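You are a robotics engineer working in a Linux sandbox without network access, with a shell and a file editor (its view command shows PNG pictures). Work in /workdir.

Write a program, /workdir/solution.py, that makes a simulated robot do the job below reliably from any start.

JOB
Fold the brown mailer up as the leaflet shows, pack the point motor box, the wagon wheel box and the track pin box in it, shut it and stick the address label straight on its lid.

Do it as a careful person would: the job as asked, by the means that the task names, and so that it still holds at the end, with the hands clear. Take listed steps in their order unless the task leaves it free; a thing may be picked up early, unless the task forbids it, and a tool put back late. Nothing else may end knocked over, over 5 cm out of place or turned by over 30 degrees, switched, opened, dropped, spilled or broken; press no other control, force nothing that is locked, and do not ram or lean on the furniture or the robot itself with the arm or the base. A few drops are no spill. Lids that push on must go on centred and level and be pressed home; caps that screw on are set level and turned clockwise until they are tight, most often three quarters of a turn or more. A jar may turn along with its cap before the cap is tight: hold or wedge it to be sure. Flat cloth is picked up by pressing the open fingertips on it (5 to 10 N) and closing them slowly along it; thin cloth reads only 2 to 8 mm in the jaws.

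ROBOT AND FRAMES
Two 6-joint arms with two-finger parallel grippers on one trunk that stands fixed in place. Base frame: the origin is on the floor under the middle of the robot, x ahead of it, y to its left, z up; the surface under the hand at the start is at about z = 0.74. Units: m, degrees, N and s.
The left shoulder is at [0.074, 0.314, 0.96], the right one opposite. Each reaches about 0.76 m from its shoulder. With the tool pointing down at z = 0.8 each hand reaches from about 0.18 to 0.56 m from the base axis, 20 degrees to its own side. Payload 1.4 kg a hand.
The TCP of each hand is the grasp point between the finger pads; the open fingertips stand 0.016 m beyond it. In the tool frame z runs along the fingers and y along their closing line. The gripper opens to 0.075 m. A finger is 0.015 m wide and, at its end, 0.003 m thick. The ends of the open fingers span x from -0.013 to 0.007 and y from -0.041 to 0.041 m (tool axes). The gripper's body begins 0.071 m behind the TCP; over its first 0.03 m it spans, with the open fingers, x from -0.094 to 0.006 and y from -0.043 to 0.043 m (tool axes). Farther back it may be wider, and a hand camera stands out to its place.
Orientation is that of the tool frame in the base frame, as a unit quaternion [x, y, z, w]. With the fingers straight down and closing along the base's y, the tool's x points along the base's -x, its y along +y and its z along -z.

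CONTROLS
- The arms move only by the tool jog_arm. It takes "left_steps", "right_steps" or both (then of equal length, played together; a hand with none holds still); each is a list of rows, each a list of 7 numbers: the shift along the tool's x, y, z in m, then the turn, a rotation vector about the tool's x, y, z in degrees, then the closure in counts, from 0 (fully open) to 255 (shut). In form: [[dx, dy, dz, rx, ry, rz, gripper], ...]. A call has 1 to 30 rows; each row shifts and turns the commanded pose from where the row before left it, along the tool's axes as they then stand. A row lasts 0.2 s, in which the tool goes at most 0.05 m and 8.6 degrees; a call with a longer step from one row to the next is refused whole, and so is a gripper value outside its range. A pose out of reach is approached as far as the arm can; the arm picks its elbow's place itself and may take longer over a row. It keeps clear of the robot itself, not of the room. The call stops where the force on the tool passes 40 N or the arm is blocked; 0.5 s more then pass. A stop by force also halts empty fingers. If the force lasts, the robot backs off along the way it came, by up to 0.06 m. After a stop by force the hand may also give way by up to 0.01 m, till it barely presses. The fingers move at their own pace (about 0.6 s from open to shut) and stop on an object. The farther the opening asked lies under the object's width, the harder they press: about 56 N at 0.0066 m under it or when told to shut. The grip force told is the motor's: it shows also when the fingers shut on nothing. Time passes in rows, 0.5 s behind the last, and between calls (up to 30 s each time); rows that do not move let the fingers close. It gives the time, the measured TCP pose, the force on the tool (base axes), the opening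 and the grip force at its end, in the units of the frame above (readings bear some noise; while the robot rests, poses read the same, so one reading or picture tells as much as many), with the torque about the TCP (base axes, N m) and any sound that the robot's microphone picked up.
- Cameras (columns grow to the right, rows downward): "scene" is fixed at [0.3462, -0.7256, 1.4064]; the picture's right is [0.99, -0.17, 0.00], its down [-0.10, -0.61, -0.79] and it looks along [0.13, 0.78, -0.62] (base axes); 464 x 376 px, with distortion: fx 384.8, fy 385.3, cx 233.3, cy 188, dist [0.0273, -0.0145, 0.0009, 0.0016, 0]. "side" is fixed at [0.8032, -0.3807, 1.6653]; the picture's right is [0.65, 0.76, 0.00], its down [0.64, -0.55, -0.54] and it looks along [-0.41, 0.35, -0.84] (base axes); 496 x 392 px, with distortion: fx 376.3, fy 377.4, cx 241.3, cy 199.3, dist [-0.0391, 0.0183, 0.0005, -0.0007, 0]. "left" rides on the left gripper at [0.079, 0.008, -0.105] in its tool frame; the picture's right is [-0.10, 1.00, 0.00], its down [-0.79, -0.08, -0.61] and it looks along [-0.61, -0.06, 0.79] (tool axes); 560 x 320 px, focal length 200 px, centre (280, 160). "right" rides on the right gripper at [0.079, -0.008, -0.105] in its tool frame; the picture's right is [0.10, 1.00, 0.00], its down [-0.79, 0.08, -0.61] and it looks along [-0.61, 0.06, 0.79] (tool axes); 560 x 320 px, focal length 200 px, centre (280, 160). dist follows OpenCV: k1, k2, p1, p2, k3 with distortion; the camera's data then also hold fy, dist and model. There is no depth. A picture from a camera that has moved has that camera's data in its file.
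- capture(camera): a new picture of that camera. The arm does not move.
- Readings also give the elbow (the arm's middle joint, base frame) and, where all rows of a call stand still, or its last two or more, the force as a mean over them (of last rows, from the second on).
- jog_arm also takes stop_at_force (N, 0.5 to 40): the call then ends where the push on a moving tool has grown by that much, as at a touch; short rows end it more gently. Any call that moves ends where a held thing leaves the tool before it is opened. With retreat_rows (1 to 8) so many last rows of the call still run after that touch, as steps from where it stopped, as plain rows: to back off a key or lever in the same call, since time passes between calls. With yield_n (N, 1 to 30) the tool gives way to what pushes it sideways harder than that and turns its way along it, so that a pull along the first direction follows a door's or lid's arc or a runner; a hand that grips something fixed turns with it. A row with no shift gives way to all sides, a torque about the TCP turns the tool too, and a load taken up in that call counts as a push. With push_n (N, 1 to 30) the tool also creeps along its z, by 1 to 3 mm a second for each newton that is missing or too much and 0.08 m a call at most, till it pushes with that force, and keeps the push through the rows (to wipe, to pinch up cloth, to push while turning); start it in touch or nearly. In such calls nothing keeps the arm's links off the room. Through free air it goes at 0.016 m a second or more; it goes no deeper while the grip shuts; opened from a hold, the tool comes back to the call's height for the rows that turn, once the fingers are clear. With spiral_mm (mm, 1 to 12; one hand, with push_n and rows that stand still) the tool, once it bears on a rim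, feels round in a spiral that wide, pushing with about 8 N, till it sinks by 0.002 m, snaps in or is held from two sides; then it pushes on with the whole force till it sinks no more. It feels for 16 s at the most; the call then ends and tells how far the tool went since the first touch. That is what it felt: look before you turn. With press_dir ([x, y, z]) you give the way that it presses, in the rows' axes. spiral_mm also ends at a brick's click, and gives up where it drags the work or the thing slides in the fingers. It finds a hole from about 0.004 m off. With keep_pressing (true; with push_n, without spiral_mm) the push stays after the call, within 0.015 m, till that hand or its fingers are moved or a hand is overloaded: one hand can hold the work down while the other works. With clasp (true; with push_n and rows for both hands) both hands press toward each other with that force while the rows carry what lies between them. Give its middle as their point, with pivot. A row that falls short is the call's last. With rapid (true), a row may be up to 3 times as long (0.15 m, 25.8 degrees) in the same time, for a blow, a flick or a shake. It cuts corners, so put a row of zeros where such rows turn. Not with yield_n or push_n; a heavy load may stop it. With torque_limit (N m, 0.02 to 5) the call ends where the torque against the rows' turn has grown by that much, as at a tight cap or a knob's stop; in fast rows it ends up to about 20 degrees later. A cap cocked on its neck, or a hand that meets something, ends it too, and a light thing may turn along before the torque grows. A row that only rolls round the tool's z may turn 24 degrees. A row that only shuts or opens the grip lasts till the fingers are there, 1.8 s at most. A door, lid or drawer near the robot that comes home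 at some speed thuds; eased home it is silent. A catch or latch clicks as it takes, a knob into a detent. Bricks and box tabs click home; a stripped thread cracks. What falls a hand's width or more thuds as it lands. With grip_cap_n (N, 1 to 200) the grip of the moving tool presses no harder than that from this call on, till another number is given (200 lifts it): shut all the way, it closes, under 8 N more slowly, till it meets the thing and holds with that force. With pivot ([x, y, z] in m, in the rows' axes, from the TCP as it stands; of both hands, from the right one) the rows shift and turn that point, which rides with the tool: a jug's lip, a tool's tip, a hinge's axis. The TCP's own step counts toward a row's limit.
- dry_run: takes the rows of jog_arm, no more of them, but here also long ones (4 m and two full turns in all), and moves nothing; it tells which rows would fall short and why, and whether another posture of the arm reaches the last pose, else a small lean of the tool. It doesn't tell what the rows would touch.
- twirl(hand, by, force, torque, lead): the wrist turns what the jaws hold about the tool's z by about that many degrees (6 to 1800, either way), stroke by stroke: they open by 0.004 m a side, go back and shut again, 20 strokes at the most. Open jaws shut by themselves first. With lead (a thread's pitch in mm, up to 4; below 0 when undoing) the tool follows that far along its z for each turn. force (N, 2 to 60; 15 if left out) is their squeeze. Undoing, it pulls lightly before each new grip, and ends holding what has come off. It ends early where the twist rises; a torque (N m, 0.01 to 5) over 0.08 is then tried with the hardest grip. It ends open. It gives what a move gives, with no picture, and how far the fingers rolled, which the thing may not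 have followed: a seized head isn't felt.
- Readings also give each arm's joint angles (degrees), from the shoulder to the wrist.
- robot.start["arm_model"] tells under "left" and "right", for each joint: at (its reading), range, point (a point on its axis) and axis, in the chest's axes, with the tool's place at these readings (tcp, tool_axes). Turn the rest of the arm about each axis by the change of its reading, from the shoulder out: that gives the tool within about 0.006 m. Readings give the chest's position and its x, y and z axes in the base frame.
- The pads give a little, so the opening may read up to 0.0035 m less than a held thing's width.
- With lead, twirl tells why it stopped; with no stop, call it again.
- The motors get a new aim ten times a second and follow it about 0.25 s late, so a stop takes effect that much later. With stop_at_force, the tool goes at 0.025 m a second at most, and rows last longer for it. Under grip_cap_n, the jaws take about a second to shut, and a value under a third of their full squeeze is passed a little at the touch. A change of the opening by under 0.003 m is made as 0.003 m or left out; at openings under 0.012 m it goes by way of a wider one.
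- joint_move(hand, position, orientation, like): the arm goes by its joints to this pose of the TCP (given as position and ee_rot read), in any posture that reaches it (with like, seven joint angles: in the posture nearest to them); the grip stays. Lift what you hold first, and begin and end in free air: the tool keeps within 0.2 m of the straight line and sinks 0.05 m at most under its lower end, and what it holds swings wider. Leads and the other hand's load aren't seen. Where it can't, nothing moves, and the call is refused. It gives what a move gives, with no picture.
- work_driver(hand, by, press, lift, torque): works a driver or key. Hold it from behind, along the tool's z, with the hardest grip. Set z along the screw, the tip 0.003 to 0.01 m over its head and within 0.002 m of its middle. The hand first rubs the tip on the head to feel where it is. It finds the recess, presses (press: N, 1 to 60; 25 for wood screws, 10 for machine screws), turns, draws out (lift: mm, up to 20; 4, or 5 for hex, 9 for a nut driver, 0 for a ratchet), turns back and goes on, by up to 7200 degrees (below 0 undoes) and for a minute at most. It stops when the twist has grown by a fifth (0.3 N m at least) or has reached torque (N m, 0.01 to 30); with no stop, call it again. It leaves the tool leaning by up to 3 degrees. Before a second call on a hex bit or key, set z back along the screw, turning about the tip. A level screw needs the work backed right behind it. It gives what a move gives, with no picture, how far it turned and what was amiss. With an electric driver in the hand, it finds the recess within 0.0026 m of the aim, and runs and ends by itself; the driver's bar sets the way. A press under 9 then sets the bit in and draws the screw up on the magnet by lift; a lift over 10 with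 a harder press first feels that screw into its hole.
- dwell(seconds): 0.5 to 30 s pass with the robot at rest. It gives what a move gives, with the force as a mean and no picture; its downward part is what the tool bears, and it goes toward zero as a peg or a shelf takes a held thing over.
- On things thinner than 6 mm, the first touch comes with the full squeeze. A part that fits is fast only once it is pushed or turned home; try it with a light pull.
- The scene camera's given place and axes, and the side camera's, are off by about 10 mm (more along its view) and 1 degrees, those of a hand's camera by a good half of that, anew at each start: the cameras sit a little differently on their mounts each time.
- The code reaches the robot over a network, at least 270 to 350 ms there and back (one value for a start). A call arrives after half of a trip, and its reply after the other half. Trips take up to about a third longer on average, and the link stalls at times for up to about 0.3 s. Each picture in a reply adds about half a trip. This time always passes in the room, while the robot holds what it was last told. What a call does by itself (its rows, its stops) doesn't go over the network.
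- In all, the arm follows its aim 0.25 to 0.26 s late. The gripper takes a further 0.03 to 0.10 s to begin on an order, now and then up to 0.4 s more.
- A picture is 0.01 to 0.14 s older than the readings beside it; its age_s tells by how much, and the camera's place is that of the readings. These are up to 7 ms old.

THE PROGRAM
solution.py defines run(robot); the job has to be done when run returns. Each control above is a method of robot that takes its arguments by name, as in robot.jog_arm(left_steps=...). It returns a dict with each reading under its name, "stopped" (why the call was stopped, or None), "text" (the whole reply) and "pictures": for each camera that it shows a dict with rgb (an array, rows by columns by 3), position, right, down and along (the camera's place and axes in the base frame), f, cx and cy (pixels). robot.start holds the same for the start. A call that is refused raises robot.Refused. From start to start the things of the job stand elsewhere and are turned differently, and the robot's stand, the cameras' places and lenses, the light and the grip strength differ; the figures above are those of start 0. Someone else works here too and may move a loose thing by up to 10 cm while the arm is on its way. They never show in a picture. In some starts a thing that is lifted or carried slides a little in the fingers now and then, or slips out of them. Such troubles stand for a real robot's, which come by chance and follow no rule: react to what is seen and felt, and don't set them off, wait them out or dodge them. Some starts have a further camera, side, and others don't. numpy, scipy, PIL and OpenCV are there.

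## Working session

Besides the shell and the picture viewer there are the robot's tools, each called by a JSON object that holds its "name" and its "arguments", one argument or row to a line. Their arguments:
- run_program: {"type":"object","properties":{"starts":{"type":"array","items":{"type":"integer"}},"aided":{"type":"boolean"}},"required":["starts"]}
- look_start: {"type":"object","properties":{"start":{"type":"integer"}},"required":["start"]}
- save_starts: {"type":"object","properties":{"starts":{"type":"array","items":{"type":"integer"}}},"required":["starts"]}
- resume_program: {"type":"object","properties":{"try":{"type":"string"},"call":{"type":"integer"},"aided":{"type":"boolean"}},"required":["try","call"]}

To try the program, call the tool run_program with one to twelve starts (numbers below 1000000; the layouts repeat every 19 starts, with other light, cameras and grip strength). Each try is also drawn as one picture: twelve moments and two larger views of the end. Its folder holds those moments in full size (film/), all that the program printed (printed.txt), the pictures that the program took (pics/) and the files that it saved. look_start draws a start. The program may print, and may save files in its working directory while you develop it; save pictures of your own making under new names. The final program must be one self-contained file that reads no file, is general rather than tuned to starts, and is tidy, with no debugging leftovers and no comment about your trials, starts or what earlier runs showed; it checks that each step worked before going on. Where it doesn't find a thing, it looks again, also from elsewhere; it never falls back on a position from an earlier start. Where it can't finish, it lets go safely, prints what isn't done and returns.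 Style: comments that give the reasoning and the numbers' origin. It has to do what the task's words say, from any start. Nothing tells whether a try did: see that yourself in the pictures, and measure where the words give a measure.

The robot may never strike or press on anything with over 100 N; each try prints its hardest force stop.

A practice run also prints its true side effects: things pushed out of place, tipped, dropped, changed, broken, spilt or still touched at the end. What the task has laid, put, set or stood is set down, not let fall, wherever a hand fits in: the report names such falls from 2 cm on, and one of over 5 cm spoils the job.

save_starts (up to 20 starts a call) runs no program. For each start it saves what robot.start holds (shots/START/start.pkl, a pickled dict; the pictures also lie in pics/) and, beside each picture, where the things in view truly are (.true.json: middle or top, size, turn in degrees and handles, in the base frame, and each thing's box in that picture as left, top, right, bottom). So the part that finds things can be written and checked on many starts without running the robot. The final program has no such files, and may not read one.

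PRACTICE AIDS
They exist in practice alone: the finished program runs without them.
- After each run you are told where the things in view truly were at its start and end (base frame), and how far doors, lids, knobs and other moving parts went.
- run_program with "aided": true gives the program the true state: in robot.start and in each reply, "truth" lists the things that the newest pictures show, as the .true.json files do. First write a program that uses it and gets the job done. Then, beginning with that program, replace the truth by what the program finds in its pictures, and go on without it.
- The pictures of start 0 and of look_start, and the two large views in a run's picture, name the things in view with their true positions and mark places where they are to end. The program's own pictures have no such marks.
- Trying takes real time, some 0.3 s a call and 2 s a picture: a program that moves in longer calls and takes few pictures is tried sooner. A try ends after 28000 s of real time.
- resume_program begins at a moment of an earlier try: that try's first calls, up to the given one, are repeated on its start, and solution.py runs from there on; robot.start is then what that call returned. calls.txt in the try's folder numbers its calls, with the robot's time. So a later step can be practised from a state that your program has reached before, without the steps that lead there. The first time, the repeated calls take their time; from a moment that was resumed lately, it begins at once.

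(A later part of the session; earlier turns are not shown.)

```bash
cd /workdir; ls; ls src; wc -l src/*.py ops.py dev.py
```

```text
__pycache__
cal0.pkl
data.py
dev.py
exp_front.py
fing.py
flat.py
kin.py
lay.py
ops.py
pics
runs
shots
show.sh
solution.py
src
start0
t1.py
t10.py
t11.py
t12.py
t13.py
t14.py
t15.py
t16.py
t17.py
t18.py
t19.py
t2.py
t20.py
t21.py
t22.py
t23.py
t24.py
t3.py
t4.py
t5.py
t6.py
t7.py
t8.py
t9.py
tools.py
v
a_geom.py
b_arm.py
c_mailer.py
d2_things.py
d_see.py
e_room.py
  196 src/a_geom.py
  301 src/b_arm.py
   54 src/c_mailer.py
  134 src/d2_things.py
  247 src/d_see.py
  105 src/e_room.py
  330 ops.py
   98 dev.py
 1465 total
```

```bash
cd /workdir; cat src/a_geom.py src/b_arm.py
```

```text
from functools import cache

import cv2
import numpy as np
from scipy.sparse.csgraph import dijkstra
from scipy.spatial import ConvexHull
from scipy.spatial.transform import Rotation

# Lengths are in mm and angles in degrees unless a name says otherwise; poses are 4 x 4 matrices.
TABLE = 740.0                       # height of the table top, from the task
HANDS = ("left", "right")
SIDE = {"left": 1, "right": -1}     # sign of y on each hand's own side
UP = np.array([0.0, 0.0, 1.0])


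class Trouble(Exception):
    """A step did not work and cannot be put right."""


# ---------------------------------------------------------------- poses

def unit(v):
    v = np.asarray(v, float)
    return v / np.maximum(np.linalg.norm(v, axis=-1, keepdims=True), 1e-12)


def turn(vector):
    """Rotation matrix of a rotation vector in degrees."""
    return cv2.Rodrigues(np.radians(np.asarray(vector, float)))[0]


def turn_of(R):
    """Rotation vector, in degrees, of a rotation matrix."""
    return Rotation.from_matrix(R[:3, :3]).as_rotvec(degrees=True)


def pose(p=(0, 0, 0), R=np.eye(3)):
    T = np.eye(4)
    T[:3, :3], T[:3, 3] = R, p
    return T


def shift(x):
    """Pose of three shifts and a rotation vector."""
    return pose(x[:3], turn(x[3:6]))


def about(point, axis, angle):
    R = turn(np.multiply(axis, angle))
    return pose(point - R @ point, R)


def inverse(T):
    return pose(-T[:3, :3].T @ T[:3, 3], T[:3, :3].T)


def carry(T, points):
    return np.asarray(points, float) @ T[:3, :3].T + T[:3, 3]


def gap(A, B):
    """Shift and turn (outer axes) that lead from pose A to pose B."""
    return np.r_[B[:3, 3] - A[:3, 3], turn_of(B[:3, :3] @ A[:3, :3].T)]


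def between(A, B, t):
    d = gap(A, B) * t
    return pose(A[:3, 3] + d[:3], turn(d[3:]) @ A[:3, :3])


def level(x, y, yaw, z=TABLE):
    return pose((x, y, z), turn((0, 0, yaw)))


def yaw_of(T):
    return np.degrees(np.arctan2(T[1, 0], T[0, 0]))


def wrap(angle, period=360.0):
    return (angle + period / 2) % period - period / 2


def sind(a):
    return np.sin(np.radians(a))


def cosd(a):
    return np.cos(np.radians(a))


def slopes(f, x, step=0.02):
    """Value and Jacobian of f at x, by forward differences."""
    y = f(x)
    return y, np.stack([(f(x + step * e) - y) / step for e in np.eye(len(x))], -1)


# ---------------------------------------------------------------- solids

def block(x, y, z):
    return np.array([(a, b, c) for a in x for b in y for c in z], float)


class Solid:
    """Convex pieces, kept as their faces' planes and as points along their edges."""

    def __init__(self, pieces, spacing=7.0):
        self.pieces, planes, points = pieces, [], []
        for piece in pieces:
            hull = ConvexHull(piece)
            planes.append(np.unique(hull.equations.round(4), axis=0))
            for face, plane, others in zip(hull.simplices, hull.equations, hull.neighbors):
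                for k in range(3):
                    a, b = face[k - 1], face[k - 2]
                    if plane[:3] @ hull.equations[others[k], :3] < 0.99:
                        a, b = piece[min(a, b)], piece[max(a, b)]
                        points.append(np.linspace(a, b, 2 + int(np.linalg.norm(b - a) / spacing)))
        self.planes, self.firsts = np.vstack(planes), np.cumsum([0] + [len(p) for p in planes[:-1]])
        self.points = np.unique(np.vstack(points).round(1), axis=0)
        self.middle = (self.points.min(0) + self.points.max(0)) / 2
        self.radius = np.linalg.norm(self.points - self.middle, axis=1).max()

    def distance(self, points):
        """A lower bound on each point's distance, exact in front of a face; below zero inside."""
        return np.maximum.reduceat(self.planes[:, :3] @ points.T + self.planes[:, 3:], self.firsts).min(0)


def clearance(a, A, b, B):
    """Room between the solids a and b at the poses A and B."""
    T = inverse(B) @ A
    far = np.linalg.norm(carry(T, a.middle) - b.middle) - a.radius - b.radius
    if far > 25:
        return far
    return min(b.distance(carry(T, a.points)).min(), a.distance(carry(inverse(T), b.points)).min())


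# ---------------------------------------------------------------- cameras

class View:
    """One picture with its lens and the camera's pose (x right, y down, z along)."""

    def __init__(self, picture):
        self.rgb = np.asarray(picture["rgb"], np.uint8)
        axes = np.array([picture["right"], picture["down"], picture["along"]], float).T
        self.told = pose(np.multiply(picture["position"], 1000), Rotation.from_matrix(axes).as_matrix())
        self.pose = self.told
        self.f = np.array([picture["f"], picture.get("fy", picture["f"])], float)
        self.centre = np.array([picture["cx"], picture["cy"]], float)
        self.dist = np.asarray(picture.get("dist", np.zeros(5)), float)
        self.smooth = cv2.GaussianBlur(self.rgb.astype(np.float32), (0, 0), 0.7)
        self.hidden = np.zeros(self.rgb.shape[:2], np.uint8)   # pixels that the robot covers
        self.hand = None

    def balance(self, grey):
        """Note, as logarithms, how much redder, bluer and brighter each pixel is than the table's grey."""
        r, g, b = np.moveaxis(np.log(self.smooth + 3) - np.float32(grey), -1, 0)
        self.red, self.blue, self.light = r - g, b - g, g

    def table_grey(self):
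        """The table's colour under this camera's cast: most of the top is bare, and the rest is mostly redder."""
        top = block(range(300, 650, 10), range(-500, 500, 10), [TABLE])
        colours = np.log(self.sample(self.pixels(top[self.sees(top)])[None])[0] + 3)
        redness = colours[:, 0] - colours[:, 2]
        return np.median(colours[abs(redness - np.percentile(redness, 25)) < 0.06], axis=0)

    def pixels(self, points, camera=None):
        q = carry(inverse(self.pose if camera is None else camera), points)
        n = q[..., :2] / np.maximum(q[..., 2:], 1.0)
        if self.dist.any():
            k1, k2, p1, p2, k3 = self.dist[:5]
            x, y = n[..., 0], n[..., 1]
            r2 = np.minimum(x * x + y * y, 1.5)    # the polynomial folds back far outside the picture
            k = 1 + r2 * (k1 + r2 * (k2 + r2 * k3))
            n = np.stack([x * k + 2 * p1 * x * y + p2 * (r2 + 2 * x * x),
                          y * k + p1 * (r2 + 2 * y * y) + 2 * p2 * x * y], -1)
        return n * self.f + self.centre

    def depth(self, points):
        return (np.asarray(points, float) - self.pose[:3, 3]) @ self.pose[:3, 2]

    def sample(self, uv, image=None):
        uv = np.clip(uv, -1e4, 1e4).astype(np.float32)
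        flat = uv.reshape(-1, uv.shape[-2], 2)
        image = self.smooth if image is None else image
        out = cv2.remap(image, flat[..., 0], flat[..., 1], cv2.INTER_LINEAR, borderMode=cv2.BORDER_REPLICATE)
        return out.reshape(uv.shape[:-1] + image.shape[2:])

    def shows(self, uv, margin=2):
        """Which of these pixels lie in the picture and are not covered by the robot."""
        h, w = self.hidden.shape
        inside = (uv[..., 0] > margin) & (uv[..., 0] < w - 1 - margin)
        inside &= (uv[..., 1] > margin) & (uv[..., 1] < h - 1 - margin)
        ij = np.clip(np.round(uv), 0, [w - 1, h - 1]).astype(int)
        return inside & (self.hidden[ij[..., 1], ij[..., 0]] == 0)

    def sees(self, points):
        return (self.depth(points) > 25) & self.shows(self.pixels(points))


# ---------------------------------------------------------------- the arms

JOINTS = [0, 1, 3, 4, 5, 6]         # the third of the seven readings is no joint
TIP = np.array([3.0, 0.0, 16.0])    # middle of the shut fingertips' end, in the tool frame
OPEN = 75.0

# A finger as its own camera sees it (x, thickness, z): tip, kink and shoulder on the straight
# edge that faces the camera, then two points of the sloping edge behind.
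FINGER = np.array([[7.7, 1.6, 10.6], [7.7, 6.3, -15.5], [7.6, 23.9, -57.5], [-1.7, -1.1, 13.6], [-36.8, 0.4, -26.1]])

# What the readings leave out, six numbers each: joint offsets, sag per N m of weight, shift and
# turn of the arm's foot, shift and turn of the camera's mount. The spreads follow the task's text.
ERROR_SPREAD = np.array([1.5, 1.5, 1.5, 1.5, 1.5, 1.5, 0.01, 0.1, 0.2, 1.0, 1.0, 1.0,
                         4, 4, 4, 1, 1, 1, 5, 5, 5, 0.5, 0.5, 0.5])


# Degrees that each joint lags its command per N m of load, as the force readings give it.
GIVE = np.array([0.2, 0.14, 0.15, 2.4, 2.7, 3.5])


def hand_parts(opening):
    """The hand as convex pieces in the tool frame: fingers, body, motor, camera stalk, camera."""
    parts = []
    for s in (1, -1):
        end = [(8, 0, 16), (-2, 0, 16), (8, 2, 16), (-2, 2, 16)]
        kink = [(8, 0, -13), (-27, 0, -13), (8, 6.5, -13), (-27, 4, -13)]
        root = [(8, 0, -56), (-66, 0, -56), (8, 24, -56), (-66, 20, -56)]
        foot = [(8, 0, -72), (-92, 0, -72), (8, 25, -72), (-92, 25, -72)]
        for a, b in ((end, kink), (kink, root), (root, foot)):
            parts.append((np.array(a + b, float) + (0, opening / 2, 0)) * (1, s, 1))
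    ring = [(-44 + 30 * cosd(a), 30 * sind(a), z) for a in range(0, 360, 45) for z in (-101, -200)]
    return parts + [block((-94, 8), (-45, 45), (-101, -66)), np.array(ring),
                    block((-20, 85), (-6, 6), (-122, -108)), block((70, 102), (-20, 20), (-130, -98))]


@cache
def hand_solids(opening):
    """Fingers and the rest of the hand; openings come in whole mm."""
    parts = hand_parts(opening)
    return Solid(parts[:6]), Solid(parts[6:], 12)


class Arm:
    """One arm: its kinematics as read, and the errors that turn a reading into the true pose."""

    def __init__(self, name, start):
        self.name, self.side = name, SIDE[name]
        model, chest = start["arm_model"][name], np.array(start["chest position"]) * 1000
        self.axes = unit(np.array(model["axis"])[JOINTS])
        self.points = np.array(model["point"])[JOINTS] * 1000 + chest
        self.at = np.array(model["at"], float)[JOINTS]
        self.limits = np.array(model["range"], float)[JOINTS]
        tool_axes = Rotation.from_matrix(np.array(model["tool_axes"]).T).as_matrix()
        self.tool = pose(np.array(model["tcp"]) * 1000 + chest, tool_axes)
        self.lens = inverse(self.tool) @ View(start["pictures"][name]).told
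        self.errors = np.zeros(24)
        self.take(start)
        self.command, self.aim_q = self.read, self.q
        self.grip = self.opening

    def take(self, reply):
        """Note the readings of a reply."""
        n = self.name
        self.q = np.array(reply[n + "_joint angles"], float)[JOINTS]
        self.read = pose(np.array(reply[n + "_position"]) * 1000, self.chain(self.q)[0][:3, :3])
        self.force = np.array(reply.get(n + "_mean force", reply[n + "_ft_force"]), float)
        self.opening = reply[n + "_gripper_width"] * 1000

    def chain(self, q):
        """Tool pose, joint axes and points on them at the joint angles q."""
        T, axes, points = np.eye(4), [], []
        for axis, point, angle in zip(self.axes, self.points, q - self.at):
            axes.append(T[:3, :3] @ axis)
            points.append(carry(T, point))
            T = T @ about(point, axis, angle)
        return T @ self.tool, np.array(axes), np.array(points)

    def weight(self, q):
        """Torque of the links' weight on each joint, with rough masses for an arm of this size."""
        T, axes, at = self.chain(q)
        middles = np.array([at[0], (at[1] + at[2]) / 2, (at[2] + at[3]) / 2, at[4], at[5], carry(T, (-35, 0, -110))])
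        newtons = np.triu(np.tile([0, 14.0, 10.0, 4.5, 4.0, 7.0], (6, 1)))
        levers = (newtons @ middles - newtons.sum(1)[:, None] * at) / 1000
        return (np.cross(levers, -UP) * axes).sum(1)

    def true(self, q, errors=None, weight=None):
        e = self.errors if errors is None else errors
        weight = self.weight(q) if weight is None else weight
        foot = pose(self.points[0]) @ shift(e[12:18]) @ pose(-self.points[0])
        return foot @ self.chain(q + e[:6] + e[6:12] * weight)[0]

    def mount(self, errors=None):
        e = self.errors if errors is None else errors
        return pose(self.lens[:3, 3] + e[18:21], turn(e[21:24]) @ self.lens[:3, :3])

    def now(self):
        """True tool pose; the position reading is finer than the joint readings, so it is kept."""
        T = self.true(self.q)
        T[:3, 3] += self.read[:3, 3] - self.chain(self.q)[0][:3, 3]
        return T

    def solve(self, target, q):
        """Joint readings that bring the tool truly to the target, and what is then still amiss (mm)."""
        q, scale = np.array(q, float), np.r_[1, 1, 1, 3, 3, 3]   # a degree counts like 3 mm
        for _ in range(40):
            miss = gap(self.true(q), target) * scale
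            if miss @ miss < 0.003:
                break
            T, axes, at = self.chain(q)
            J = np.r_[np.cross(axes, T[:3, 3] - at).T * np.pi / 180, 3 * axes.T]
            free = np.ones(6, bool)
            for _ in range(2):      # a joint at its end drops out, the others make up for it
                step = np.linalg.solve((J * free).T @ (J * free) + 0.003 * np.eye(6), (J * free).T @ miss)
                free &= (q + step > self.low() - 1e-6) | (q > self.low() + 0.01)
                free &= (q + step < self.high() + 1e-6) | (q < self.high() - 0.01)
            before, q = q, np.clip(q + step * min(1, 25 / max(abs(step).max(), 1e-9)), self.low(), self.high())
            if abs(q - before).max() < 0.003:
                break
        return q, np.linalg.norm(miss)

    def low(self):
        return np.maximum(self.limits[:, 0] + 1.5, [-180, -90, 22, -90, 0, -180])   # the elbow is straight at 14

    def high(self):
        return self.limits[:, 1] - 1.5

    def reach(self, target):
        """Like solve, from a seed that faces the target."""
        way = target[:2, 3] - self.points[0, :2]
        first = -self.side * np.degrees(np.arctan2(way[1], way[0]))
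        return min((self.solve(target, [first, 40, 70, 55, 90, roll]) for roll in (-60, 60)), key=lambda r: r[1])

    def pressing(self, target, force, on=TIP):
        """The command under which the tool stands at the target and presses there with this force (N)."""
        q = self.solve(target, self.aim_q)[0]
        T, axes, at = self.chain(q)
        torque = np.cross(axes, (carry(T, on) - at) / 1000) @ force
        return target @ inverse(T) @ self.chain(q + GIVE * torque)[0]

    def links(self, q):
        """The links from the shoulder to the wrist as a string of balls: their middles and radii."""
        T, _, at = self.chain(q)
        ends = [*at[1:5], carry(T, (-44, 0, -167))]
        return (np.vstack([np.linspace(a, b, n) for a, b, n in zip(ends, ends[1:], (8, 9, 3, 3))]),
                np.repeat([45, 48, 38, 36], (8, 9, 3, 3)))

    def shape(self, q=None, opening=None):
        """The whole arm as convex pieces in the base frame."""
        q = self.q if q is None else q
        T, _, at = self.chain(q)
        true = self.true(q)
        parts = [carry(true, p) for p in hand_parts(self.opening if opening is None else opening)]
        ball = np.r_[np.eye(3), -np.eye(3), block((-.58, .58), (-.58, .58), (-.58, .58))]
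        wrist = carry(T, (-44, 0, -167))
        for a, b, radius in ((at[0], at[1], 55), (at[1], at[2], 50), (at[2], at[3], 62), (at[3], at[4], 48), (at[4], wrist, 48)):
            parts.append(np.r_[a + radius * ball, b + radius * ball] + true[:3, 3] - T[:3, 3])
        return parts


def tool(point, lean=(0, 0), facing=0.0, on=TIP):
    """Tool pose with its point `on` at `point`.

    The fingers hang down with the camera behind them, are turned by `facing` about the vertical,
    and then leant so that they point toward the level vector `lean` by as many degrees as it is long.
    """
    R = turn((lean[1], -lean[0], 0)) @ turn((0, 0, facing)) @ np.diag([-1.0, 1.0, -1.0])
    return pose(np.asarray(point, float) - R @ np.asarray(on, float), R)


class Rig:
    """Moves the hands through true poses and takes pictures."""

    def __init__(self, robot):
        self.robot = robot
        self.arms = {h: Arm(h, robot.start) for h in HANDS}
        self.fixed = {c: np.zeros(6) for c in ("scene", "side") if c in robot.start["pictures"]}
        self.reply = robot.start

    def note(self, reply):
        self.reply = reply
        for arm in self.arms.values():
            arm.take(reply)
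        return reply

    def look(self, camera):
        view = View(self.robot.capture(camera=camera)["pictures"][camera])
        view.name = camera
        if camera in self.arms:
            arm = self.arms[camera]
            view.hand, view.q, view.opening = camera, arm.q, arm.opening
            view.pose = arm.now() @ arm.mount()
        else:
            view.pose = view.told @ shift(self.fixed[camera])
        for arm in self.arms.values():
            for part in arm.shape()[:8 if arm.name == camera else None]:
                cover(view, part)
        cover(view, STAND.pieces[0])
        view.hidden = cv2.dilate(view.hidden, np.ones((7, 7), np.uint8))
        if not hasattr(self, "greys"): self.greys = {}
        if camera not in self.greys:
            self.greys[camera] = view.table_grey()
        view.balance(self.greys[camera])
        return view

    def play(self, paths, **options):
        """Run paths of (joint readings, opening), one entry a row; returns why it stopped, if it did."""
        count = max(len(p) for p in paths.values())
        for first in range(0, count, 30):
            rows, ends = {}, {}
            for hand, path in paths.items():
                arm, rows[hand + "_steps"] = self.arms[hand], []
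                at = arm.command
                for i in range(first, min(first + 30, count)):
                    q, opening = path[min(i, len(path) - 1)]
                    to = arm.chain(q)[0]
                    step = inverse(at) @ to
                    counts = round(255 * (1 - np.clip(opening / OPEN, 0, 1)))
                    rows[hand + "_steps"].append([*map(float, step[:3, 3] / 1000), *map(float, turn_of(step)), int(counts)])
                    at = to
                ends[hand] = at, q, opening
            reply = self.note(self.robot.jog_arm(**rows, **options))
            stopped = reply["stopped"] or next((k for k in reply if "out of reach" in k), None)
            for hand, end in ends.items():
                arm = self.arms[hand]
                arm.command, arm.aim_q, arm.grip = (arm.read, arm.q, end[2]) if stopped else end
            if stopped:
                return stopped
        return None

    def plan(self, hand, keys, speed=120.0, spin=36.0, on=TIP, slack=6.0):
        """Rows that lead the point `on` in straight lines through the keys: poses or (pose, opening)."""
        arm = self.arms[hand]
        q, opening, at = arm.aim_q, arm.grip, arm.true(arm.aim_q) @ pose(on)
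        path = []
        for key in keys:
            target, wanted = key if isinstance(key, tuple) else (key, opening)
            target = target @ pose(on)
            d = gap(at, target)
            count = int(np.ceil(max(np.linalg.norm(d[:3]) / min(speed, 200), np.linalg.norm(d[3:]) / spin, 0.01) * 5 - 0.01))
            for i in range(1, count + 1):
                q, miss = arm.solve(between(at, target, i / count) @ pose(-on), q)
                path.append((q, opening + (wanted - opening) * i / count))
            if miss > slack:
                raise Trouble(f"the {hand} hand cannot reach {np.round(target[:3, 3])}, by {miss:.0f} mm")
            at, opening = target, wanted
        return self.thin(arm, path)

    @staticmethod
    def thin(arm, path):
        """Split rows that exceed the allowed 50 mm or 8.6 degrees, or swing a joint by over 12 degrees."""
        out, at, q0 = [], arm.command, arm.aim_q
        for q, opening in path:
            for count in range(max(int(np.ceil(abs(q - q0).max() / 12)), 1), 200):
                steps = [q0 + (q - q0) * i / count for i in range(1, count + 1)]
                poses = [at] + [arm.chain(step)[0] for step in steps]
                gaps = np.array([gap(a, b) for a, b in zip(poses, poses[1:])]).reshape(-1, 2, 3)
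                if (np.linalg.norm(gaps, axis=2) < (48, 8.3)).all():
                    break
            out += [(step, opening) for step in steps]
            at, q0 = poses[-1], q
        return out

    def go(self, hand, *keys, speed=120.0, on=TIP, slack=6.0, **options):
        return self.play({hand: self.plan(hand, keys, speed, on=on, slack=slack)}, **options)

    def swing(self, hand, target, opening=None):
        """Go through free air by even joint motion, which meets no joint's end on the way."""
        arm = self.arms[hand]
        q, miss = arm.reach(target)
        if miss > 25:
            raise Trouble(f"the {hand} hand cannot reach {np.round(target[:3, 3])}, by {miss:.0f} mm")
        steps = [(arm.aim_q + (q - arm.aim_q) * t, arm.grip if opening is None else opening) for t in (0.5, 1.0)]
        return self.play({hand: self.thin(arm, steps)})

    def settle(self, hand, within=0.8, tries=3):
        """In free air, take out what the joints' friction has left between command and reading."""
        arm = self.arms[hand]
        wanted, q = arm.chain(arm.aim_q)[0], arm.aim_q
        for _ in range(tries):
            miss = gap(arm.read @ pose(TIP), wanted @ pose(TIP))
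            if np.linalg.norm(miss[:3]) < within and np.linalg.norm(miss[3:]) < 1:
                break
            arm.command, arm.aim_q = arm.read, arm.q
            self.play({hand: self.thin(arm, [(q, arm.grip)])})

    def grasp(self, hand, opening, **options):
        arm = self.arms[hand]
        return self.play({hand: [(arm.aim_q, opening)]}, **options)


def cover(view, part):
    """Mark the pixels that a convex piece covers; what lies behind the lens is cut off first."""
    depth = view.depth(part) - 5
    ahead, behind = part[depth > 0], part[depth <= 0]
    if len(ahead):
        t = (depth[depth > 0][:, None] / (depth[depth > 0][:, None] - depth[depth <= 0][None]))[..., None]
        cut = (ahead[:, None] + t * (behind[None] - ahead[:, None])).reshape(-1, 3)
        uv = np.clip(view.pixels(np.r_[ahead, cut]), -2e4, 2e4)
        cv2.fillConvexPoly(view.hidden, cv2.convexHull(np.round(uv).astype(np.int32)), 1)
```

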